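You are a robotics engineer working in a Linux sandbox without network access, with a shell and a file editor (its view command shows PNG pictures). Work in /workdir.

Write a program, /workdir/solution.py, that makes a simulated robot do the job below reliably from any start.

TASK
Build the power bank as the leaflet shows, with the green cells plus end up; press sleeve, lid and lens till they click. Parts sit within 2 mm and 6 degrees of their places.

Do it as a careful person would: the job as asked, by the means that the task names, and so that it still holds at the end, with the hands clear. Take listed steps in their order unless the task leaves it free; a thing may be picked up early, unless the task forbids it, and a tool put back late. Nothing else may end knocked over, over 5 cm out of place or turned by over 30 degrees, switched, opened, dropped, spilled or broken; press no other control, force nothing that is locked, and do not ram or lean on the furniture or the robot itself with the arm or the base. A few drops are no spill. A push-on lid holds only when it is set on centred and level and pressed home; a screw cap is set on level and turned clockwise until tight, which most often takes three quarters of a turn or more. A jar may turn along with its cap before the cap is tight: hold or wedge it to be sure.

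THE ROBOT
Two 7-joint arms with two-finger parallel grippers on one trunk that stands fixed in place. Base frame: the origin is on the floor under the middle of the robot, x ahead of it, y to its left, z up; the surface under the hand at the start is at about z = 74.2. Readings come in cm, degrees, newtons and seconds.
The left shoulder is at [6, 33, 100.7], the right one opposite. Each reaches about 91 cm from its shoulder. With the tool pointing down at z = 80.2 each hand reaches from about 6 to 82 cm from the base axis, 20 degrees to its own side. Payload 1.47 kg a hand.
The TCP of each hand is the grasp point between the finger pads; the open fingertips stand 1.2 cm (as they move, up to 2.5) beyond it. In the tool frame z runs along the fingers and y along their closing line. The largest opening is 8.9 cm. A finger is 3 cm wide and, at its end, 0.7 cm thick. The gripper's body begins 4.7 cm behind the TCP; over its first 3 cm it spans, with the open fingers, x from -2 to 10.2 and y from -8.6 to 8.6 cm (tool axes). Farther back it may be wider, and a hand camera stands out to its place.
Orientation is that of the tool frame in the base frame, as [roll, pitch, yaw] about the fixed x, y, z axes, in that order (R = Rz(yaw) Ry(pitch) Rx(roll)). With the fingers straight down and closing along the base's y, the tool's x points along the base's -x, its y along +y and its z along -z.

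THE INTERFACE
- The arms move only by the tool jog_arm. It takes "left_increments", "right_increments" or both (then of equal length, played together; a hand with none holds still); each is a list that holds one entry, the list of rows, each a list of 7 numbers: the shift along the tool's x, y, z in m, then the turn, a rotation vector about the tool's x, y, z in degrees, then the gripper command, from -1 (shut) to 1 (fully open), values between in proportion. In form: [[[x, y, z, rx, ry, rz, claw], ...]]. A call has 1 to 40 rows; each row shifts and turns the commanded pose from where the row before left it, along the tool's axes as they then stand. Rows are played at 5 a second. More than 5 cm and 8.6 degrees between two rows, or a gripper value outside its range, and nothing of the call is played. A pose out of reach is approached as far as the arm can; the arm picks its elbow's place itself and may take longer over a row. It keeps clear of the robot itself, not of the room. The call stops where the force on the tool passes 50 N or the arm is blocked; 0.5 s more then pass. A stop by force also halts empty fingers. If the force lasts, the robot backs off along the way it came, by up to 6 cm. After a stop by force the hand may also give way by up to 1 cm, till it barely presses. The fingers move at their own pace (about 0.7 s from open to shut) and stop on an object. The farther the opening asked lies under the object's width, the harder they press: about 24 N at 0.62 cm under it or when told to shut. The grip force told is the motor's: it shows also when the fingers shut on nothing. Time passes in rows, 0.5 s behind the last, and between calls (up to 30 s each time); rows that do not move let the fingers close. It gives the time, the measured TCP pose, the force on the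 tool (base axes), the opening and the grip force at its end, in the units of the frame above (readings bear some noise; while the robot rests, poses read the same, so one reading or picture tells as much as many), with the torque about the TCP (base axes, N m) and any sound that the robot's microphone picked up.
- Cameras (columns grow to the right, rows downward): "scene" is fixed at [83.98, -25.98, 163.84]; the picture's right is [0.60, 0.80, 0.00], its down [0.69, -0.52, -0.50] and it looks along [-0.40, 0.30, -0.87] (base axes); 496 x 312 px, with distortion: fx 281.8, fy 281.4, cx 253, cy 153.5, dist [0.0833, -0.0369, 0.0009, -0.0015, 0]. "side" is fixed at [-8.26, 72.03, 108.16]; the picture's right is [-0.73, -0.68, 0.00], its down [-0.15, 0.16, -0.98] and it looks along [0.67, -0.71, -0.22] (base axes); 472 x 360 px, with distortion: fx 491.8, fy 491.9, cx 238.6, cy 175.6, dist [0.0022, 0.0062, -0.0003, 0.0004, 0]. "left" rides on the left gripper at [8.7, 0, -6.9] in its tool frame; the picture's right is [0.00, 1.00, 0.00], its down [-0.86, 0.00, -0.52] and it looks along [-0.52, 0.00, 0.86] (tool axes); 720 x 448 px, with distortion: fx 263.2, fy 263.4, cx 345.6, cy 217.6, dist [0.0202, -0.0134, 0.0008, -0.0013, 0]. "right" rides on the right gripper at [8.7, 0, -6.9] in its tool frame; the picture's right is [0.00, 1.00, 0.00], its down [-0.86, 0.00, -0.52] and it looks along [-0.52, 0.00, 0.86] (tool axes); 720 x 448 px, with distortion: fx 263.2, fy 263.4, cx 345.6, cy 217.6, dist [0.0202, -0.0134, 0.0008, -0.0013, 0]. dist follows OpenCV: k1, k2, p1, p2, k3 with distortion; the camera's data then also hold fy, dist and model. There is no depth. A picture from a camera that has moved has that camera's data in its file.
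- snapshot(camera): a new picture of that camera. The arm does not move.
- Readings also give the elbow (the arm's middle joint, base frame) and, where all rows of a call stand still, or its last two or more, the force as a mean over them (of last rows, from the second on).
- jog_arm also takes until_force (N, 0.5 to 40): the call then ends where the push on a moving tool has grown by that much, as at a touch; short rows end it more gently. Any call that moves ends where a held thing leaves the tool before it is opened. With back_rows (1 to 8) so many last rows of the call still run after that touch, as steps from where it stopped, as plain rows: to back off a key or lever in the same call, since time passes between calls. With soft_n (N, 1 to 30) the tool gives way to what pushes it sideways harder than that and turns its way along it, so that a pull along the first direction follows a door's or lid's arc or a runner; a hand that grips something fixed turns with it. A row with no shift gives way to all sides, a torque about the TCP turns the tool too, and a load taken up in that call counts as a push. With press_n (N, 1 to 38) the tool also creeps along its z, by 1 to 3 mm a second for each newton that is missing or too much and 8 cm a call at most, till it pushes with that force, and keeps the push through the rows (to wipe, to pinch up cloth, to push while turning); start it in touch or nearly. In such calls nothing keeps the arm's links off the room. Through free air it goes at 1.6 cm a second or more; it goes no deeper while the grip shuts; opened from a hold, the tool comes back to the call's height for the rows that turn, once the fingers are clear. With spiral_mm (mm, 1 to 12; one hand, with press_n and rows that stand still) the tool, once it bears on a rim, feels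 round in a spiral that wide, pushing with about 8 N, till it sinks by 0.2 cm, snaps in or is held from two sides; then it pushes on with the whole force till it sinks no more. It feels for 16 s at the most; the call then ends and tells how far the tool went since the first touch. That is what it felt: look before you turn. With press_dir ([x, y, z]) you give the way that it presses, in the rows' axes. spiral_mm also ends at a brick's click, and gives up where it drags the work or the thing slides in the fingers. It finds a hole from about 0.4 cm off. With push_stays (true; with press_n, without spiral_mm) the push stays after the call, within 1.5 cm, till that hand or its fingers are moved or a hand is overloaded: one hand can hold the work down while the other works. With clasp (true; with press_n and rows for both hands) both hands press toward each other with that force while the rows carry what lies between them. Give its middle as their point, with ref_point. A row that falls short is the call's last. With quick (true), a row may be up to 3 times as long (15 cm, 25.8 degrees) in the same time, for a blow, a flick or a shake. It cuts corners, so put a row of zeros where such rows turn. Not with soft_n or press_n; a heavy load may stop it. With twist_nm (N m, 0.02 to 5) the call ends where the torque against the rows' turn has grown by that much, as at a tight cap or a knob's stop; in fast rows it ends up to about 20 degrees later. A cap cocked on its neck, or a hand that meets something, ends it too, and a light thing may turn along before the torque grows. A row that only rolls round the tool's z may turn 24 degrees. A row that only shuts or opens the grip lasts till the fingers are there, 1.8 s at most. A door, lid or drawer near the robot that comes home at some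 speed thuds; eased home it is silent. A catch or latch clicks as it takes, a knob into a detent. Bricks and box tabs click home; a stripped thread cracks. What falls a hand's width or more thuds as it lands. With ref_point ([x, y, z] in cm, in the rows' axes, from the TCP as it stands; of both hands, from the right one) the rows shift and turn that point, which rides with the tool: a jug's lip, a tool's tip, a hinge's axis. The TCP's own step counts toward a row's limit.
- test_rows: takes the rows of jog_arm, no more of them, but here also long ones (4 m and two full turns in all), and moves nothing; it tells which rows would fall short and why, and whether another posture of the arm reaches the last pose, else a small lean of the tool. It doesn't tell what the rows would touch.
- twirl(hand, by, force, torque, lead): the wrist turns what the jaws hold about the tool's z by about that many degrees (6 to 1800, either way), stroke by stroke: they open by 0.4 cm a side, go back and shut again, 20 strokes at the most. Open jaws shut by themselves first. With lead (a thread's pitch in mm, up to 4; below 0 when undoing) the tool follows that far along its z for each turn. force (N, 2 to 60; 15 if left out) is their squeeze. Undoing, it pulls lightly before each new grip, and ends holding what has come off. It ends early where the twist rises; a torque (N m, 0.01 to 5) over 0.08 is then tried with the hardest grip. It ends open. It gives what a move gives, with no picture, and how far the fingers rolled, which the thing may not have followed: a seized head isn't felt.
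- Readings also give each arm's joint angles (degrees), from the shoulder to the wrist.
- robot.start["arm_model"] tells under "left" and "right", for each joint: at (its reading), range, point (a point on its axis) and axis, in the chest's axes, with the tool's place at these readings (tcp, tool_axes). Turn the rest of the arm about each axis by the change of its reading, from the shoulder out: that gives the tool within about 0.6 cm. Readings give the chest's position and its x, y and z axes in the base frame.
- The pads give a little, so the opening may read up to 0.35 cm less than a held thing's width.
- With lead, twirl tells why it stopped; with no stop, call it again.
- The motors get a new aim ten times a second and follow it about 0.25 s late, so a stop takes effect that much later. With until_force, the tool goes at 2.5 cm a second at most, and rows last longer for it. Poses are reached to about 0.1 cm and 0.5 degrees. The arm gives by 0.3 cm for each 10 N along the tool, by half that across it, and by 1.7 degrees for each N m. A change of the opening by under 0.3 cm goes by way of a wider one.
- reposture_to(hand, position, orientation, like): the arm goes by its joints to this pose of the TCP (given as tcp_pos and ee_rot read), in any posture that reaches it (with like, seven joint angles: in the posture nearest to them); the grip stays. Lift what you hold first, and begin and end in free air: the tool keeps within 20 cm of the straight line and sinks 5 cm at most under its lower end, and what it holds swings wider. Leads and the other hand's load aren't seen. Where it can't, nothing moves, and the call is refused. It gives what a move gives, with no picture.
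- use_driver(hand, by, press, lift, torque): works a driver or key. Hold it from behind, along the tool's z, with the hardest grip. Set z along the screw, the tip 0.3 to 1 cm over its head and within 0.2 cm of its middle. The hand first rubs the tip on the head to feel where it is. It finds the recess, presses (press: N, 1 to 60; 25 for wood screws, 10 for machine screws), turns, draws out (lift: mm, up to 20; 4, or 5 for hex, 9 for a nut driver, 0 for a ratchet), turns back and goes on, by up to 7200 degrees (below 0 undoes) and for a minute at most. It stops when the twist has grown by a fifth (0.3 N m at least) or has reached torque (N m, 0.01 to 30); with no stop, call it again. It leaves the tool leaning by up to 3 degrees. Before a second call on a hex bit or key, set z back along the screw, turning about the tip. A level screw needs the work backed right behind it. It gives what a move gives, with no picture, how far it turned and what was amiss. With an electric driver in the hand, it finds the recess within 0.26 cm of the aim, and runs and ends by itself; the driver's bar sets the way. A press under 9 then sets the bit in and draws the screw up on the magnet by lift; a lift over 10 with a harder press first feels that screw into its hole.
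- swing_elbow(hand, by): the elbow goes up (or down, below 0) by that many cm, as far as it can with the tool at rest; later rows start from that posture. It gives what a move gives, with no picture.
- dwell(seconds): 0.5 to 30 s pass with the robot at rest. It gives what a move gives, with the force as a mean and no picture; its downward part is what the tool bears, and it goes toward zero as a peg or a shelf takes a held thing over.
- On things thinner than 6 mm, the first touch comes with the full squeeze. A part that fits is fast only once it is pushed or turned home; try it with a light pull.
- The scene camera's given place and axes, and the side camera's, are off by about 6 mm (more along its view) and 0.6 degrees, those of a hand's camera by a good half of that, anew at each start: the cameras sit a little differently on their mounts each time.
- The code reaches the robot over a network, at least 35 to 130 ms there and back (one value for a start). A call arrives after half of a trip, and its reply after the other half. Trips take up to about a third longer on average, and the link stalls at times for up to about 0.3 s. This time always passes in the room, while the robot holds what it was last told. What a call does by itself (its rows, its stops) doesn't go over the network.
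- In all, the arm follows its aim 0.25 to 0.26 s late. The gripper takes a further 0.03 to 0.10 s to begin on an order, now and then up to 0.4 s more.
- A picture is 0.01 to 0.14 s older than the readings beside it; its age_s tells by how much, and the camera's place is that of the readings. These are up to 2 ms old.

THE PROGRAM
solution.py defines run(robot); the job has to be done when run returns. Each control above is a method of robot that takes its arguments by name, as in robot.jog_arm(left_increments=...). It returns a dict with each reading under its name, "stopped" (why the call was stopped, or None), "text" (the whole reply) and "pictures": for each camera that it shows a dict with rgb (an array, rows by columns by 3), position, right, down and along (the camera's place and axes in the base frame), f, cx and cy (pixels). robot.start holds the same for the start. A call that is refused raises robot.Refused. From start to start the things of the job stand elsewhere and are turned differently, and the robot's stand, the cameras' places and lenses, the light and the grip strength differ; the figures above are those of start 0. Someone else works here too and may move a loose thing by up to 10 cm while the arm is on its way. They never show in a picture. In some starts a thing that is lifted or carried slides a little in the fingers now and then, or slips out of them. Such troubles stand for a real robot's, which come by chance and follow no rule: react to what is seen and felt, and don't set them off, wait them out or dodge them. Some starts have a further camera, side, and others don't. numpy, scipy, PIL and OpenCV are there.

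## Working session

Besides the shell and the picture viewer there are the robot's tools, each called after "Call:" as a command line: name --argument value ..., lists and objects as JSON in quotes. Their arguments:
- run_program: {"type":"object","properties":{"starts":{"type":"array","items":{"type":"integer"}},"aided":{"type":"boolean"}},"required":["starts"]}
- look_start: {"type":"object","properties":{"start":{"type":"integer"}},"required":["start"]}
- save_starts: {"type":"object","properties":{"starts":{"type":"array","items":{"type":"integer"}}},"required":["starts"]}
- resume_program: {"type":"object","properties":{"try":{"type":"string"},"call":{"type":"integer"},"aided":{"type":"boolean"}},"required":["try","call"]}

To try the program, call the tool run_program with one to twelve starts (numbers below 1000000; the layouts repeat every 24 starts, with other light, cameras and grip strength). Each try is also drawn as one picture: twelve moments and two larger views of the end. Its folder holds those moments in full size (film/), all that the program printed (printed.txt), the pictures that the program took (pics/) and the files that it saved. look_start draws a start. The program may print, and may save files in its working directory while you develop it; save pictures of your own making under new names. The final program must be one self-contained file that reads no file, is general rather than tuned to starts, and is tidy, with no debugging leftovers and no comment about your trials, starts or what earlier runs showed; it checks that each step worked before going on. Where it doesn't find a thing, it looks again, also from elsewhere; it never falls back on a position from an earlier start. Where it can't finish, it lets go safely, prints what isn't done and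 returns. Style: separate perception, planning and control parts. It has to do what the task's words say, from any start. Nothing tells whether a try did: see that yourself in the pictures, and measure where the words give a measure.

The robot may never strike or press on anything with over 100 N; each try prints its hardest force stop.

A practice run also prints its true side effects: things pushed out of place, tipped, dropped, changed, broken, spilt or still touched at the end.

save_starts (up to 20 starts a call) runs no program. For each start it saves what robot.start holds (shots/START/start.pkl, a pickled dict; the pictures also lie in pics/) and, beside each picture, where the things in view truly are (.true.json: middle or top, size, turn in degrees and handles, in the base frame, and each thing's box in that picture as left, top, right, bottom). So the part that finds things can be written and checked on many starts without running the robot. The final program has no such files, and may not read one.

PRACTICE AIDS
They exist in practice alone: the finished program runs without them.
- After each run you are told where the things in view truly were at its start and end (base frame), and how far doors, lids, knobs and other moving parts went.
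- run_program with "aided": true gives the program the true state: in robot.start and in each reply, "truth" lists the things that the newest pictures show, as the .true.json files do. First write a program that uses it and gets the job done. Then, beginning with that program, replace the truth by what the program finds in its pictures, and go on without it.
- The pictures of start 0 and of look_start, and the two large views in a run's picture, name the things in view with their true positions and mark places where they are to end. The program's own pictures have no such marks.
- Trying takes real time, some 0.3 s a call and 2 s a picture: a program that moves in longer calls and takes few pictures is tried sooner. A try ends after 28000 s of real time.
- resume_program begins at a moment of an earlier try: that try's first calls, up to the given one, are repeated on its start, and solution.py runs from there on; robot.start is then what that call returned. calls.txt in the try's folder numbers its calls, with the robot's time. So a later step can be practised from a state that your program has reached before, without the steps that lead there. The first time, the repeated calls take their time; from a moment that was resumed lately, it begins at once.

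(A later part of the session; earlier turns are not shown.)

```bash
cd /workdir && cat src/j_task.py
```

```text
class Builder:
    """Carries out the planner's moves, looking before and after each of them."""

    def __init__(self, robot):
        chest = shift(*robot.start["chest position"])
        chest[:3, :3] = np.transpose(robot.start["chest axes"])
        self.ear = Ear()
        self.arms = {side: Arm(robot, side, self.ear) for side in SIDES}
        self.scene = Scene()
        self.planner = Planner(self.scene, {side: Kinematics(robot.start["arm_model"][side], chest)
                                            for side in SIDES})

    # Getting about

    def room(self, arm):
        if self.scene.mat is not None:
            return self.planner.room(arm.load and arm.load.thing)
        return None

    def points(self, arm):
        return arm.load.points if arm.load else finger_points(round(arm.opening, 1))

    def rise(self, arm, stride=3.0):
        """Lifts the hand straight up, clear of all things. Part of the way may only ease a push."""
        room = self.room(arm)
        goal = room.raised(arm.pose, self.points(arm)) if room else arm.pose
        for _ in range(3):
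            if goal[2, 3] > arm.pose[2, 3] + 0.3:
                arm.glide(goal, stride)

    def travel(self, arm, goal):
        """Takes a hand over the table to a tool pose; the other hand gets out of the way first."""
        for other in self.arms.values():
            park = PARKS[other.side]
            if other is not arm and np.linalg.norm(other.pose[:3, 3] - park[:3, 3]) > 2:
                self.fly(other, park)
        self.fly(arm, goal)

    def fly(self, arm, goal):
        self.rise(arm)
        route = self.planner.route(arm.side, arm.joints, goal, self.room(arm), self.points(arm))
        if not route:
            raise Trouble("a place is out of the arm's reach")
        for joints in route[:-1]:
            self.hop(arm, joints)
        self.hop(arm, route[-1], goal)

    def hop(self, arm, joints, goal=None, halvings=2):
        """Takes an arm to a posture; a way that the robot refuses is tried in shorter pieces."""
        goal = self.planner.arms[arm.side].forward(joints)[0] if goal is None else goal
        try:
            arm.fly(goal, joints)
        except Refusal:
            if halvings:
                self.hop(arm, (arm.joints + joints) / 2, None, halvings - 1)
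                self.hop(arm, joints, goal, halvings - 1)
            else:
                arm.go(goal)

    # Looking

    def tour(self, viewpoints):
        """Pictures from those of the given tool poses that can be reached."""
        views = []
        for side, tool in sorted(viewpoints, key=lambda viewpoint: SIDES[viewpoint[0]]):
            try:
                self.rise(self.arms[side])
                self.arms[side].open(WIDE)
                self.travel(self.arms[side], tool)
                views.append(self.arms[side].look())
            except Trouble as trouble:
                print(f"Leaving out a view: {trouble}.")
        return views

    def survey(self):
        """Looks the table over, and again from near by at what is missing or in doubt."""
        views = self.tour(SURVEY)
        if self.scene.mat is None:
            gains, mounts = balance(views), calibrate(views)
            for side in gains:
                self.arms[side].gain, self.arms[side].mount = gains[side], mounts[side]
        self.scene.read(views)
        if self.scene.missing():
            low, high = self.scene.mat
            points = grid(np.linspace(low[0] + 2, high[0], 3),
                          np.linspace(low[1] - 4, high[1] + 8, 5), [GROUND]).reshape(-1, 3)
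            views += self.close_views([(point, (40, -140)) for point in points])
            self.scene.read(views)
        if self.scene.doubtful:
            views += self.close_views([
                (thing.middle, yaw_of(thing.pose @ ON_END) + np.array([90, -90, 0, 180]))
                for thing in self.scene.doubtful])
            self.scene.read(views)

    def close_views(self, spots):
        """Pictures of some points, each from its own yaws."""
        return self.tour([view for spot in spots for view in self.planner.viewpoints(*spot)])

    def check_around(self, view, point, apart_from=None):
        gone = self.scene.gone(view, point, apart_from)
        if gone:
            raise Trouble(f"the {gone.shape.name} is no longer where it was")

    def find_again(self, thing, views):
        """Measures a loose part anew in some fresh views. If they disagree, the last one counts."""
        views = self.scene.screened(thing, views)
        seen = remeasure(thing, views)
        last = follow(seen, views[-1:])
        if np.linalg.norm(last.middle - seen.middle) > 0.3 and last.quality > seen.quality + 0.1:
            seen = last
        if seen.quality < 0.36 or refuted(seen, views[-1]) and not thing.fallen:
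            raise Trouble(f"the {thing.shape.name} does not show where it should be")
        thing.pose = seen.pose

    def find_in_hand(self, arm, view, carried=True, needed=True):
        """Measures how the part lies in the fingers, if that shows. Returns it as a thing."""
        load, shape = arm.load, arm.load.thing.shape
        pose, quality = seen_in_hand(shape, load.grasp.squared(load.pose), view, carried)
        if quality > 0.35:
            load.pose = pose
        elif needed:
            raise Trouble(f"the {shape.name} does not show in the fingers as it should")
        return Thing(shape, arm.held)

    def find_bank(self, guide, views):
        """Measures one part of the bank, and moves the whole bank with it."""
        views = self.scene.screened(guide, views)
        seen = follow(guide, views)
        if seen.quality < 0.4 or refuted(seen, views[-1]):
            raise Trouble("the bank does not show where it should be")
        self.scene.move_bank(seen.pose @ inverse(guide.pose))
        guide.pose = seen.pose

    # Handling

    def approach(self, arm, move):
        """Comes down close over a part, measuring it on the way. Returns the views of it."""
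        thing, grasp, room = move.thing, move.grasp, self.planner.room(move.thing)
        self.rise(arm)
        arm.open(grasp.opening)
        tool, views = thing.pose @ grasp.tool, []
        if tool[2, 2] > -0.9:
            views = self.tour(itertools.islice(self.planner.viewpoints(
                thing.middle, yaw_of(tool) + np.array([180, 90, -90, 0])), 1))
            arm.open(grasp.opening)
        self.travel(arm, room.raised(tool, grasp.fingers))
        views.append(arm.look())
        self.check_around(views[0], thing.middle)
        self.find_again(thing, views)
        tool = thing.pose @ grasp.tool
        depth = thing.hull[:, 2].max() + 1.0 - place(tool, grasp.fingers)[:, 2].min()
        arm.align(tool, np.zeros(3), 0.15)
        if arm.sink(arm.pose[2, 3] - tool[2, 3] - depth, 0.5, 5):
            raise Trouble(f"something is in the way to the {thing.shape.name}")
        views.append(arm.look())
        self.find_again(thing, views)
        return views

    def take(self, arm, thing, grasp):
        """Grips the part under the hand and lifts it."""
        tool = thing.pose @ grasp.tool
        arm.align(tool, fingertip(grasp.width) * Z, 0.05)
        arm.sink(arm.pose[2, 3] - tool[2, 3], 0.25, 4)
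        if arm.pose[2, 3] > tool[2, 3] + 0.3:
            raise Trouble(f"the fingers did not get down round the {thing.shape.name}")
        arm.shut()
        if abs(arm.opening - grasp.width + 0.1) > 0.3:
            raise Trouble(f"the fingers did not close on the {thing.shape.name} as they should")
        arm.load = Load(thing, grasp, grasp.squared(inverse(arm.pose) @ thing.pose), arm.opening)
        view = self.scene.screened(thing, [arm.look()])[0]
        self.find_in_hand(arm, view, carried=False, needed=False)
        self.rise(arm, 1.5)

    def let_go(self, arm, pose):
        """Leaves the part, which should then settle at a pose."""
        load = arm.load
        load.thing.pose, load.thing.views = pose, []
        arm.open(load.grasp.opening)
        self.rise(arm, 1.5)

    def set_down(self, arm, goal):
        """Stands the part in the hand on the mat."""
        self.carry_over(arm, goal)
        view = arm.look()
        view = view.without([self.find_in_hand(arm, view, needed=False)])
        self.check_around(view, goal[:3, 3], arm.load.thing)
        self.lower_onto_mat(arm, goal)

    def carry_over(self, arm, goal):
        self.travel(arm, self.room(arm).raised(goal @ inverse(arm.load.pose), arm.load.points))

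    def lower_onto_mat(self, arm, goal):
        tool = goal @ inverse(arm.load.pose)
        arm.align(tool, arm.load.pose[:3, 3], 0.15)
        if arm.sink(arm.pose[2, 3] - tool[2, 3] - 0.8, 0.5, 5):
            raise Trouble(f"something is in the way of the {arm.load.thing.shape.name}")
        arm.sink(1.6, 0.1, 2.5)
        self.let_go(arm, slid(Thing(arm.load.thing.shape, goal), arm.held))

    def tool_for(self, arm, step, height):
        """The tool pose that holds the part so high over its seat, turned as little as need be."""
        seat = fitting(step.shape, self.scene.seat(step), arm.held)
        return shift(z=height) @ seat @ inverse(arm.load.pose)

    def height(self, arm, step):
        return arm.held[2, 3] - self.scene.seat(step)[2, 3]

    def aim(self, arm, step, tool):
        """Measures the bank and the held part from two places, ending close over the bank."""
        self.travel(arm, self.planner.overlook(arm.side, self.room(arm), tool, arm.load.points))
        view = arm.look()
        views = [view.behind([self.find_in_hand(arm, view)])]
        self.find_bank(self.scene.guide(step), views)
        top = max(thing.hull[:, 2].max() for thing in self.scene.built.values())
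        tool = self.tool_for(arm, step, top + 0.9 - self.scene.seat(step)[2, 3])
        arm.go(arm.level_with(tool))
        arm.go(tool, 1.5)
        view = arm.look()
        views.append(view.behind([self.find_in_hand(arm, view)]))
        self.find_bank(self.scene.guide(step), views)

    def caught(self, step):
        return self.ear.catches >= step.catches

    def arrived(self, arm, step):
        if step.catches:
            return self.caught(step)
        return self.height(arm, step) < step.drop + (0.3 if step.drop else 0.14)

    def enter(self, arm, step):
        """Lowers the part into its place, feeling past any rim. Returns whether it got there."""
        point = arm.load.pose[:3, 3]
        arm.align(self.tool_for(arm, step, 0), point, 0.1)
        if arm.sink(self.height(arm, step) - step.entry - 0.25, 0.3, 3):
            return False
        arm.align(self.tool_for(arm, step, 0), point, 0.04)
        arm.sink(self.height(arm, step) - (step.drop or -0.4), 0.1 if step.entry < 3 else 0.15, 3)
        if not self.arrived(arm, step) and step.entry < 1:
            self.find_in_hand(arm, arm.look())
        for attempt in range(3):
            if not self.caught(step) and self.height(arm, step) < 0.27:
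                arm.sink(self.height(arm, step) + 0.9, 0.08, step.force)
            if step.feel and attempt < 2 and not self.arrived(arm, step):
                arm.feel(step.force)
        if step.drop and self.height(arm, step) < step.drop - 0.3:
            arm.glide(shift(z=step.drop - self.height(arm, step)) @ arm.pose, 0.3)
        return self.arrived(arm, step) or step.catches > 0 and self.height(arm, step) < 0.3

    def build_in(self, arm, move):
        """Takes the part in the hand to its seat, presses it home and checks that it sits there."""
        step, load = move.step, arm.load
        for _ in range(4):
            self.aim(arm, step, move.goal @ inverse(load.pose))
            if self.enter(arm, step):
                break
            arm.glide(shift(z=2) @ arm.pose, 0.5)
            self.rise(arm, 1.5)
        else:
            raise Trouble(f"the {step.shape.name} does not go into its place")
        self.let_go(arm, self.tool_for(arm, step, 0) @ load.pose)
        if not self.caught(step):
            arm = self.press_home(step, load.thing)
        self.inspect(arm, step, load.thing)

    def press_home(self, step, thing):
        """Presses on the part in a step's place till the catches hold. Returns the arm that did."""
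        opening = 2 * step.shape.half[1] - 0.8
        side, tool = self.planner.pressing(step, opening)
        arm = self.arms[side]
        self.rise(arm)
        arm.open(opening)
        self.travel(arm, self.room(arm).raised(tool, self.points(arm)))
        self.find_bank(self.scene.guide(step) if step.shape.round else thing, [arm.look()])
        thing.pose = fitting(step.shape, self.scene.seat(step), thing.pose)
        tool = self.planner.pressing(step, opening, [side])[1]
        for force in (26, 30, 34):
            arm.align(tool, np.zeros(3), 0.15)
            arm.sink(arm.pose[2, 3] - tool[2, 3] - 0.7, 0.4, 3)
            arm.align(tool, np.zeros(3), 0.08)
            arm.sink(1.2, 0.15, 3)
            arm.press(force)
            down = abs(arm.pose[2, 3] - tool[2, 3]) < 0.15
            self.rise(arm, 1.5)
            if self.caught(step):
                return arm
        if not down:
            raise Trouble(f"the {step.shape.name} does not click home")
        print(f"The {step.shape.name} is pressed down to its place, but no click was heard.")
        self.ear.catches = step.catches
        return arm

    def inspect(self, arm, step, thing):
        """Looks at a part in its place from two sides; if it sits well, it counts as built in."""
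        views = [arm.look()] + self.tour(itertools.islice(self.planner.viewpoints(
            thing.middle, yaw_of(arm.pose) + np.array([-70, 70, 0, -110, 110]), [arm.side]), 1))
        if step.drop:
            self.find_bank(self.scene.foot, [view.behind([thing]) for view in views])
            thing.pose = untwisted(self.scene.seat(step), thing.pose)
        seen = fit(step.shape, thing.pose, self.scene.screened(thing, views))
        pose = slid(thing, untwisted(seen.pose, thing.pose) if step.shape.round else seen.pose)
        if not step.drop and apart(pose, thing.pose) > 0.2:
            self.scene.move_bank(pose @ inverse(thing.pose))
        if seen.quality < 0.4 or not self.scene.sits(step, seen):
            raise Trouble(f"the {step.shape.name} does not sit in its place")
        thing.pose = pose
        self.scene.add(step, thing)

    def adopt(self, step, thing):
        """Finishes a step whose part was found lying in its place."""
        thing.pose = slid(Thing(step.shape, self.scene.seat(step)), thing.pose)
        if step.catches:
            self.inspect(self.press_home(step, thing), step, thing)
        else:
            self.scene.add(step, thing)

    def carry_out(self, move):
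        """Makes a move, unless its part turns out to be a cell that stands on its head."""
        arm, thing = self.arms[move.side], move.thing
        tool, fallen = thing.pose @ move.grasp.tool, thing.fallen
        try:
            views = self.approach(arm, move)
            if thing.shape is CELL and move.step and minus_shows(thing, views):
                thing.pose = thing.pose @ CELL.end_for_end
                return
            self.take(arm, thing, move.grasp)
            tool = move.goal @ move.grasp.tool
            if move.step:
                self.build_in(arm, move)
                return
            self.set_down(arm, move.goal)
            if not fallen:
                self.find_again(thing, [arm.look()])
        except Trouble:
            self.planner.shunned.append((move.side, tool))
            self.scene.upset.add(thing.shape)
            raise
        if fallen:
            self.scene.upset.add(thing.shape)
            self.survey()

    def empty_hands(self):
        """Sets down whatever a hand holds, at a free place, and lifts the hands clear."""
        for arm in self.arms.values():
            if arm.load:
                grasp = replace(arm.load.grasp, tool=inverse(arm.load.pose))
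                goal = self.planner.refuge(arm.side, arm.load.thing, grasp, arm.held)
                self.carry_over(arm, goal)
                self.lower_onto_mat(arm, goal)
            elif arm.claw == -1:
                arm.open(arm.opening + 0.8)
            self.rise(arm)

    # The job

    def place_foot(self, foot):
        move = self.planner.to_site(foot)
        if move and (apart(move.goal, foot.pose) > 4 or angle_between(move.goal, foot.pose) > 15):
            self.carry_out(move)
        if tilt_of(foot.pose) > 5:
            raise Trouble("the foot does not stand")
        self.scene.add(STEPS[0], foot)

    def advance(self, step):
        """Does the next thing that a step needs."""
        things = [thing for thing in self.scene.loose if thing.shape is step.shape]
        if not things:
            raise Trouble(f"the {step.shape.name} is not to be found")
        if step.shape is FOOT and not things[0].fallen:
            self.place_foot(things[0])
        elif self.scene.built and (thing := self.scene.in_place(step)):
            self.adopt(step, thing)
        elif move := self.planner.advance(step):
            self.carry_out(move)
        else:
            raise Trouble(f"there is no way to take the {step.shape.name}")

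    def work(self):
        """Does the steps that are still open, in their order."""
        for step in STEPS:
            for _ in range(6):
                if step not in self.scene.built:
                    self.advance(step)
            if step not in self.scene.built:
                raise Trouble(f"the {step.shape.name} was moved about in vain")
        if not self.caught(STEPS[-1]):
            self.press_home(STEPS[-1], self.scene.built[STEPS[-1]])

    def withdraw(self):
        """Empties the hands and takes them away from the work."""
        for _ in range(3):
            try:
                self.empty_hands()
                for side, arm in self.arms.items():
                    self.fly(arm, PARKS[side])
                return
            except Trouble as trouble:
                print(f"While withdrawing: {trouble}.")

    def build(self):
        """Works till the bank is built, starting from a new survey after each trouble."""
        fruitless, most = 0, 0
        while fruitless < 7:
            try:
                self.empty_hands()
                self.survey()
                self.work()
                break
            except Trouble as trouble:
                print(f"Looking again, as {trouble}.")
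            fruitless = 1 if len(self.scene.built) > most else fruitless + 1
            most = max(most, len(self.scene.built))
        self.withdraw()
        left = [step.shape.name for step in STEPS if step not in self.scene.built]
        print("Not built in: " + ", ".join(left) + "." if left else "The power bank is built.")


def run(robot):
    Builder(robot).build()
```

```bash
cd /workdir && cat src/h_plan.py
```

```text
# ======================================================================================
# Planning
# ======================================================================================

SIDES = {"right": -1, "left": 1}
PARKS = {"right": pointing_down(34, -33, 104, -40), "left": pointing_down(38, 40, 104, 30)}
SWEEP = [(38, -4, -20, 15), (46, -2, -130, -15), (58, -4, -230, -20), (64, -6, -310, 0),
         (46, -18, -270, -15), (52, -22, -200, -15), (62, -20, -140, 0), (64, -26, -20, 0),
         (50, -26, -80, -10), (37, -21, -25, 0)]
SURVEY = [("right", pointing_down(x, y, 96, yaw, pitch)) for x, y, yaw, pitch in SWEEP] + \
    [("left", pointing_down(x, 7 - y, 96, -yaw, pitch)) for x, y, yaw, pitch in SWEEP]
GRIP_LEVELS = {FOOT: 1.9, CELL: 5.2, CAP: 0.15, BOARD: 0.9, SLEEVE: 4.8, LID: 0.35, LENS: 0.7}
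LEANS = {FOOT: (0, 90), SLEEVE: (0, 90), LENS: (0, 25, 90), BOARD: (0, 25, 62, 70, 78),
         CAP: (0, 25, 70, 78, 90), LID: (0, 25, 70, 78, 90)}
PITCHES = (0, 12, -12, 25, -25, 35, -35, 45, -45, 55, -55)
BUILDING_SITE = np.array([50.0, 0.0])
FACING_ROBOT = -90
YAWS = range(-180, 180, 30)


class Kinematics:
    """One arm's joints, solved for postures in which the elbow does not stand out sideways."""

    def __init__(self, model, chest):
        self.rest = np.array(model["at"], float)
        self.limits = np.array(model["range"], float) + [4, -4]
        self.limits[3, 0] = 32
        self.points = place(chest, model["point"])
        self.axes = unit(model["axis"]) @ chest[:3, :3].T
        self.tool = chest @ shift(*model["tcp"])
        self.tool[:3, :3] = chest[:3, :3] @ Rotation.from_matrix(
            np.transpose(model["tool_axes"])).as_matrix()

    def forward(self, joints):
        """The tool's pose, and a point and the direction of each joint's axis."""
        turns = Rotation.from_rotvec(self.axes * np.radians(joints - self.rest)[:, None])
        rotation, offset, points, axes = np.eye(3), np.zeros(3), [], []
        for point, axis, turned in zip(self.points, self.axes, turns.as_matrix()):
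            points.append(rotation @ point + offset)
            axes.append(rotation @ axis)
            offset = offset + rotation @ (point - turned @ point)
            rotation = rotation @ turned
        moved = shift(*offset)
        moved[:3, :3] = rotation
        return moved @ self.tool, np.array(points), np.array(axes)

    def solve(self, goal):
        """Joint angles for a tool pose, or None where the arm does not reach it."""
        wrist = goal[:3, 3] - 22 * goal[:3, 2] - self.points[0]
        if np.linalg.norm(wrist) > 76:
            return None
        bearing = np.degrees(np.arctan2(wrist[1], wrist[0]))
        joints = np.array([bearing * self.axes[0, 2], 20, 0, 100, 0, 70, 0.0])
        seen = self.forward(joints)[0][:3, :3].T @ goal[:3, :3]
        roll = np.degrees(np.arctan2(seen[1, 0] - seen[0, 1], seen[0, 0] + seen[1, 1]))
        joints[6] = roll * (self.axes[6] @ self.tool[:3, 2])
        for round_ in range(40):
            tool, points, axes = self.forward(joints)
            error = np.r_[(goal[:3, 3] - tool[:3, 3]) / 30,
                          Rotation.from_matrix(goal[:3, :3] @ tool[:3, :3].T).as_rotvec()]
            if round_ > 8 and np.linalg.norm(error) < 1e-3:
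                joints[6] = wrap(joints[6])
                within = (joints > self.limits[:, 0]) & (joints < self.limits[:, 1])
                return joints if within.all() else None
            jacobian = np.r_[np.cross(axes, tool[:3, 3] - points).T / 30, axes.T]
            undo = jacobian.T @ np.linalg.inv(jacobian @ jacobian.T + 1e-4 * np.eye(6))
            back = ramp(joints[1], 5, -25)
            calm = -np.radians(joints) * [back, 0, 1 - back, 0, 0.15, 0, 0] * (round_ < 12)
            change = undo @ (error - jacobian @ calm) + calm
            joints += np.degrees(change) * min(1, 0.5 / max(np.abs(change).max(), 1e-9))
        return None


@functools.lru_cache(maxsize=200)
def finger_points(*openings):
    return np.vstack([piece for opening in openings for piece in finger_pieces(opening)])


def over_table(tool, fingers):
    """Whether a hand at a pose points downward and stays over the table."""
    fingers, body = (place(tool, points)[:, 2].min() for points in (fingers, BODY))
    return tool[2, 2] < -0.4 and min(fingers + 0.1, body - 1.2) >= GROUND


class Room:
    """The heights of all that stands on the table, and how far a hand keeps clear of it."""

    CELL, CORNERS = 0.125, np.array([(22, -70), (104, 62)])
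    MARGINS = (0.125, 0.25, 0.375, 0.5, 0.75, 1.0, 1.5)

    def __init__(self, scene, without=()):
        xs, ys = (np.arange(low, high, self.CELL) for low, high in self.CORNERS.T)
        heights = np.zeros((len(xs), len(ys)), np.float32)
        np.maximum.at(heights, self.index(scene.clutter), scene.clutter[:, 2])
        heights = cv2.dilate(heights, np.ones((3, 3), np.uint8))
        for thing in scene.things:
            if thing not in without:
                skin = place(thing.pose, thing.shape.skin)
                np.maximum.at(heights, self.index(skin), skin[:, 2])
        self.cruise = np.clip(heights.max(), GROUND + 7.8, GROUND + 11) + 3
        behind, along = (np.add.outer(xs * row[0], ys * row[1] + row[3], dtype=np.float32)
                         for row in inverse(scene.leaflet)[:2])
        slope = np.clip(behind * np.tan(np.radians(LEAFLET_LEAN)) + 1, 0, LEAFLET_HEIGHT)
        leaflet = (behind > 0) & (np.abs(along) < LEAFLET_WIDTH / 2 + 1)
        heights = np.maximum(heights, np.float32(leaflet * (GROUND + slope)))
        self.wall = scene.mat[0, 1] - 22
        heights[:, ys > WORKSPACE[1, 1]] = WORKSPACE[1, 2]
        heights[:, ys < self.wall] = 2 * GROUND
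        self.layers = np.stack([
            cv2.dilate(heights, cv2.getStructuringElement(
                cv2.MORPH_ELLIPSE, (2 * round(margin / self.CELL) + 1,) * 2)) + margin / 2
            for margin in self.MARGINS], -1)
        self.space = cv2.distanceTransform(np.uint8(heights == 0), cv2.DIST_L2, 5) * self.CELL

    def index(self, points):
        inside = np.clip(points[..., :2], self.CORNERS[0], self.CORNERS[1] - self.CELL)
        cells = np.rint((inside - self.CORNERS[0]) / self.CELL).astype(int)
        return cells[..., 0], cells[..., 1]

    def clearance(self, points):
        return (0, *self.MARGINS)[(self.layers[self.index(points)] <= points[:, 2:]).all(0).sum()]

    def crowding(self, tool, fingers):
        """A cost for the hand's nearness to things on its way down to a pose; infinite at touch."""
        if not over_table(tool, fingers):
            return np.inf
        gap = min(self.clearance(place(tool, fingers)), self.clearance(place(tool, BODY)) - 0.5, 1)
        return 10 * (1 - gap) ** 3 if gap > 0 else np.inf

    def raised(self, tool, points):
        """The tool pose lifted till the hand, and these points in its frame, clear all things."""
        lowest = place(tool, np.vstack([points, BODY]))[:, 2].min()
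        return shift(z=max(self.cruise - lowest, 0)) @ tool


@dataclass(frozen=True, eq=False)
class Grasp:
    """A way to hold a part: the tool's pose in the part's frame, and the fingers' openings.

    Only a `square` grasp, straight from the part's top, is fit for building it in.
    """
    tool: np.ndarray
    width: float
    opening: float
    square: bool
    cost: float

    @property
    def fingers(self):
        return finger_points(round(self.width, 1), round(self.opening, 1))

    def squared(self, in_hand):
        """A part's pose in the tool frame once the pads have closed on it."""
        return motion(step_of(in_hand @ self.tool) * [1, 0, 1, 0, 1, 0]) @ inverse(self.tool)

    def load(self, shape):
        """The fingers and the part between them, as points in the tool frame."""
        return np.vstack([self.fingers, place(inverse(self.tool), shape.cloud[::5])])


def grasps(thing):
    """The ways in which a part can be held as it lies, regardless of what is around it."""
    shape, face = thing.shape, thing.shape.face_up(thing.pose)
    spins = range(0, 360, 15 if shape.round else 90)
    sides = [(np.eye(4), spins, PITCHES if face[2] > 0.9 else (0,))]
    if shape.round and abs(face[2]) < 0.9:
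        along = np.eye(4)
        along[:3, :3] = np.transpose([Z, np.cross(face, Z), face])
        sides.append((along, (0, 180), PITCHES))
    elif face[2] < 0.9:
        sides.append((upon(face), spins, PITCHES))
    for side, spins, pitches in sides:
        for spin in spins:
            yield from grasps_across(shape, side @ turn(Z, spin), pitches)


def grasps_across(shape, frame, pitches):
    """Grasps from the top of a frame that close along its y, and have the part on their pads."""
    points = place(inverse(frame), shape.cloud if shape.round else shape.skin)
    bottom, top = points[:, 2].min(), points[:, 2].max()
    upright = frame[2, 2] > 0.9
    level = GRIP_LEVELS[shape] if upright else max(bottom + 0.3, top - 3.2)
    gripped = points[points[:, 2] > level + 0.2]
    (x, y, _), width = (gripped.max(0) + gripped.min(0)) / 2, np.ptp(gripped[:, 1])
    flank = gripped[gripped[:, 1] > gripped[:, 1].max() - 0.07]
    if shape.round:
        y, width = 0, 2 * shape.half[0]
    openings = [1.6] if width < 1 else [min(width + 1.2 + 0.04 * width, WIDE), width + 0.7]
    wide = width > 2 * shape.half.min() + 0.3
    for pitch in pitches:
        corner, lean = max(level - 1, 0.15) if upright and pitch else level, np.sign(pitch)
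        for rank, (along, up) in enumerate(grip_offsets(shape, frame, lean)):
            tips = pointing_down(x + along, y, corner + up, 0, pitch) @ shift(-PAD * lean)
            across, _, beyond = place(inverse(tips), flank).T
            if rank and np.minimum(PAD - np.abs(across), -beyond).max() < 0.4:
                continue
            for tight, opening in enumerate(openings):
                if width + 0.6 < opening <= WIDE:
                    yield Grasp(frame @ tips @ shift(z=-fingertip(width)), width, opening,
                                bool(upright and not pitch),
                                2 * tight + 2 * wide + rank / 2 + abs(pitch) / 15)


def grip_offsets(shape, frame, lean):
    """Places for the pads' lowest corner, along a frame's x and upward; the best comes first."""
    if shape is CELL and abs(frame[2, 0]) > 0.9:
        return [(along * np.sign(frame[2, 0]) - 0.6 * lean, 0) for along in (1.5, 0, -1.5)]
    if shape is CELL or not lean:
        return [(-0.6 * lean, 0)]
    return [(-back * lean, up) for up in (0, 0.3) for back in (0.6, 1.5, 2.6)]


@dataclass
class Move:
    """Which arm takes which part, how, and to which pose: into the bank, if it has a step."""
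    cost: float
    side: str
    thing: Thing
    grasp: Grasp
    goal: np.ndarray
    step: Step = None


class Planner:
    """Chooses grasps, places and ways. It shuns tool poses at which something went wrong."""

    def __init__(self, scene, arms):
        self.scene, self.arms, self.shunned, self.rooms = scene, arms, [], {}

    def room(self, *without):
        """The room as it is without some things; the latest few are kept."""
        poses = [thing.pose for thing in self.scene.things if thing not in without]
        key = self.scene.clutter.tobytes(), np.round(poses, 1).tobytes()
        room = self.rooms.pop(key, None) or Room(self.scene, without)
        self.rooms = dict([*self.rooms.items(), (key, room)][-4:])
        return room

    def strain(self, side, room, *tools):
        """A cost for the postures that some tool poses ask of an arm; infinite out of its reach."""
        arm, cost = self.arms[side], 0.0
        for tool in tools:
            joints, across = arm.solve(tool), -SIDES[side] * tool[1, 3]
            if joints is None or across > 18:
                return np.inf
            _, points, axes = arm.forward(joints)
            if points[3, 1] - 13.5 * abs(axes[3, 1]) < room.wall + 1:
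                return np.inf
            spare = np.minimum(joints - arm.limits[:, 0], arm.limits[:, 1] - joints)
            cost = max(cost, 3 * ramp(spare.min(), 15, 0) + 0.15 * max(across, 0))
        return cost + 15 * sum(apart(tools[0], pose) < 3 and angle_between(tools[0], pose) < 20
                               for other, pose in self.shunned if other == side)

    def picks(self, thing, room, wanted):
        """Cost, arm and grasp of the wanted ways to take a part; the most promising come first."""
        options = []
        for grasp in wanted:
            tool = thing.pose @ grasp.tool
            options.append((grasp.cost + room.crowding(tool, grasp.fingers) + 2 * (1 + tool[2, 2]),
                            grasp, tool))
        for cost, grasp, tool in sorted(options, key=lambda option: option[0]):
            for side in SIDES if cost < np.inf else ():
                strain = self.strain(side, room, tool, room.raised(tool, grasp.load(thing.shape)))
                if strain < np.inf:
                    yield cost + strain, side, grasp

    def effort(self, side, shape, grasp, goal, room):
        """The cost of bringing a held part down to a pose."""
        tool = goal @ grasp.tool
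        cost = room.crowding(tool, grasp.fingers)
        if cost < np.inf:
            cost += self.strain(side, room, tool, room.raised(tool, grasp.load(shape)))
        return cost

    def direct(self, thing, step):
        """The best move that takes a part straight to its seat, if there is one."""
        around = self.room(thing)
        over = self.room(thing, *self.scene.built.values())
        seat, moves = self.scene.seat(step) @ shift(z=step.drop), []
        square = [grasp for grasp in grasps(thing) if grasp.square]
        for cost, side, grasp in itertools.islice(self.picks(thing, around, square), 14):
            spins = [0, 180] if step.shape is CAP else [0]
            if step.shape.round:
                spins = FACING_ROBOT - yaw_of(grasp.tool) + np.array([0, 25, -25, 50, -50, 90, -90])
            for rank, spin in enumerate(spins):
                goal = seat @ turn(Z, spin)
                effort = self.effort(side, step.shape, grasp, goal, over)
                moves.append(Move(cost + effort + 0.3 * rank, side, thing, grasp, goal, step))
                if effort < 0.5:
                    break
            if cheapest(moves, 0.8):
                break
        return cheapest(moves)

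    def sites(self, room, near, space):
        """Free places on the mat near a point, the best first; `space` round them is ample."""
        points = grid(*(np.arange(low + 5, high - 4) for low, high in self.scene.mat.T))
        reach = np.hypot(points[..., 0] - 6, np.abs(points[..., 1] - near[1]) + 33 - abs(near[1]))
        free = room.space[room.index(points)]
        worth = np.minimum(free, space) - 0.15 * np.linalg.norm(points - near, axis=-1) - \
            0.5 * np.maximum(reach - 65, 0)
        peaks = (worth == ndimage.maximum_filter(worth, 5)) & (free > space / 2)
        return points[peaks][np.argsort(-worth[peaks])[:6]]

    def placings(self, side, shape, grasp, rest, room, near, yaws):
        """Cost and pose of the ways to set a held part down in a rest, site by site."""
        for site in self.sites(room, near, shape.half[0] + 6):
            goals = [standing(*site, 0, yaw) @ rest for yaw in yaws]
            costs = [self.effort(side, shape, grasp, goal, room) + 0.01 * abs(yaw - yaws[0])
                     for goal, yaw in zip(goals, yaws)]
            for k in np.argsort(costs):
                if costs[k] < 6 and room.clearance(place(goals[k], shape.cloud)) > 1:
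                    yield costs[k], goals[k]

    def aside(self, thing, attitude, then=bool, near=None, yaws=YAWS, lift=0.0):
        """A move that sets a part down on the mat in an attitude, fit for what comes then."""
        shape, room, rest = thing.shape, self.room(thing), thing.shape.resting(attitude, lift)
        lying = [thing] if rest[2, :3] @ thing.pose[2, :3] > 0.8 else [thing, Thing(shape, rest)]
        picks = self.picks(thing, room, [grasp for part in lying for grasp in grasps(part)
                                         if over_table(rest @ grasp.tool, grasp.fingers)])
        picks = sorted(itertools.islice(picks, 24),
                       key=lambda pick: pick[0] + 8 * (rest @ pick[2].tool)[2, 2])
        for cost, side, grasp in picks[:8]:
            where = BUILDING_SITE + [0, 12 * SIDES[side]] if near is None else near
            placings = self.placings(side, shape, grasp, rest, room, where, list(yaws))
            for effort, goal in itertools.islice(placings, 4 if attitude is UPRIGHT else 12):
                before, thing.pose = thing.pose, goal
                good, thing.pose = then(thing), before
                if good:
                    return Move(cost + effort, side, thing, grasp, goal)
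        return None

    def righting(self, thing):
        """A move that leaves a fallen part more upright; a flat one topples the rest of the way.

        A part with a mark is not laid on it.
        """
        shape, tilt = thing.shape, tilt_of(thing.pose)
        bearings = [shape.face_up(thing.pose * [1, 1, 0, 1])] if tilt < 135 else [Y, -Y, X, -X]
        for lean, lift, bearing in itertools.product(LEANS[shape], (0, 0.8), bearings):
            up = np.cos(np.radians(lean)) * Z + np.sin(np.radians(lean)) * bearing
            if tilt - 125 < lean < tilt - 30 and not (shape.mark and up[1] > 0.9):
                then = self.righting if lean >= 90 else bool
                if move := self.aside(thing, inverse(upon(up)), then, lift=lift):
                    return move
        return None

    def towards(self, thing, step, depth):
        """The first of the moves that build a part in, setting it down so many times between.

        One move turns a part by a right angle at most, so an overturned one is laid on its side.
        """
        if depth == 0:
            return self.direct(thing, step)
        if depth == 1 or tilt_of(thing.pose) < 30:
            attitudes = [UPRIGHT]
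        elif tilt_of(thing.pose) < 135:
            attitudes = [inverse(upon(thing.shape.face_up(thing.pose)))]
        else:
            attitudes = [ON_END @ turn(Z, spin) for spin in (90, 270, 0, 180)]
        moves = (self.aside(thing, attitude, lambda moved: self.towards(moved, step, depth - 1))
                 for attitude in attitudes)
        return next(filter(None, moves), None)

    def onward(self, things, step):
        """The first of the fewest moves that build one of some parts in."""
        free = sorted((thing for thing in things if not self.scene.lying_on(thing)),
                      key=lambda thing: apart(thing.pose, self.scene.foot.pose))
        for depth in range(3):
            move = None
            for thing in free:
                move = cheapest([move], 1.5) or cheapest([move, self.towards(thing, step, depth)])
            if move and move.cost > 9 and depth == 0:
                move = cheapest([move, self.aside(move.thing, UPRIGHT, lambda moved: (
                    cheapest([self.direct(moved, step)], move.cost - 6)))])
            if move:
                return move
        return None

    def recovery(self, thing):
        """A move that rights a fallen part, or takes it to where it can be righted."""
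        lying = inverse(upon(thing.shape.face_up(thing.pose)))
        return self.righting(thing) or self.aside(thing, lying, self.righting)

    def making_room(self, things):
        """A move that takes a neighbour away from one of some parts."""
        pairs = sorted(((apart(thing.pose, other.pose), other) for thing in things
                        for other in self.scene.loose if other is not thing), key=lambda p: p[0])
        moves = (self.aside(other, UPRIGHT) for distance, other in pairs if distance < 10)
        return next(filter(None, moves), None)

    def advance(self, step):
        """The next move on the way to a step, or None if there is none."""
        things = [thing for thing in self.scene.loose if thing.shape is step.shape]
        move = self.recovery(things[0]) if things[0].fallen else self.onward(things, step)
        return move or self.making_room(things)

    def to_site(self, foot):
        """A move that stands the foot where both arms can work, facing the robot."""
        yaws = FACING_ROBOT + np.array([0, 15, -15, 30, -30])
        return self.aside(foot, UPRIGHT, near=BUILDING_SITE, yaws=yaws) or self.aside(foot, UPRIGHT)

    def refuge(self, side, thing, grasp, pose):
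        """Where a hand can get rid of a part that it holds at some pose."""
        room, lying = self.room(thing), inverse(upon(thing.shape.face_up(pose)))
        for attitude in (UPRIGHT, lying):
            rest = thing.shape.resting(attitude)
            yaws = yaw_of(pose @ inverse(rest)) + np.arange(0, 360, 30)
            for _, goal in self.placings(side, thing.shape, grasp, rest, room,
                                         BUILDING_SITE + [0, 12 * SIDES[side]], yaws):
                return goal
        return thing.pose

    def pressing(self, step, opening, sides=SIDES):
        """The arm and the tool pose with which open fingertips bear on a part in its seat."""
        top, room = self.scene.seat(step) @ shift(z=step.shape.height), self.room()
        tools = [top @ pointing_down(0, 0, fingertip(opening), spin) for spin in (90, -90, 0, 180)]
        options = [(self.strain(side, room, tool, shift(z=4) @ tool), side, tool)
                   for tool in tools[2 * (not step.shape.round):] for side in sides]
        return min(options, key=lambda option: option[0])[1:]

    def overlook(self, side, room, tool, points):
        """A tool pose high over another, drawn back so that the camera sees past a held part."""
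        for back in (6.5, 4.5, 2.5):
            pose = room.raised(tool @ shift(-back), points)
            if room.crowding(pose, points) < 1 and self.arms[side].solve(pose) is not None:
                return pose
        return room.raised(tool, points)

    def viewpoints(self, point, yaws, sides=SIDES):
        """Arms and tool poses for close looks at a point, one for each yaw that can be had."""
        room, fingers = self.room(), finger_points(WIDE)
        for yaw in yaws:
            options = []
            for side, pitch, stray in itertools.product(sides, (10, -10, 30), (0, 25, -25)):
                tool = shift(*point) @ pointing_down(0, 0, 0, yaw + stray, pitch) @ shift(2, 0, -13)
                tool = room.raised(tool, fingers)
                cost = abs(pitch - 10) / 20 + abs(stray) / 15 + max(-SIDES[side] * point[1], 0) / 10
                options.append((cost + room.crowding(tool, fingers), side, tool))
            for cost, side, tool in sorted(options, key=lambda option: option[0]):
                if cost < 8 and self.strain(side, room, tool) < 5:
                    yield side, tool
                    break

    def route(self, side, start, goal, room, points):
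        """The postures by which an arm gets to a tool pose; none if that is out of its reach.

        The arm goes by its joints; where the straight way passes too near something, it is
        lifted from the shoulder halfway.
        """
        arm, end = self.arms[side], self.arms[side].solve(goal)
        if end is None or room is None:
            return [end] * (end is not None)
        points, ways = np.vstack([points, BODY])[::3], []
        for lift in (0, 7, 14, 21):
            middle = (start + end) / 2 - lift * np.eye(7)[1]
            path = np.r_[np.linspace(start, middle, 9), np.linspace(middle, end, 9)[1:]]
            tools = np.array([arm.forward(joints)[0] for joints in path])
            gap = min(room.clearance(place(tool, points) - Z / 2) for tool in tools[2:-2])
            sags = tools[:, 2, 3].min() < tools[[0, -1], 2, 3].min() - 3
            ways.append((gap, not sags, -lift, [middle, end][lift == 0:]))
            if gap > 1 and not sags:
                break
        return max(ways, key=lambda way: way[:3])[3]


def cheapest(moves, limit=np.inf):
    return min((move for move in moves if move and move.cost < limit),
               key=lambda move: move.cost, default=None)
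```

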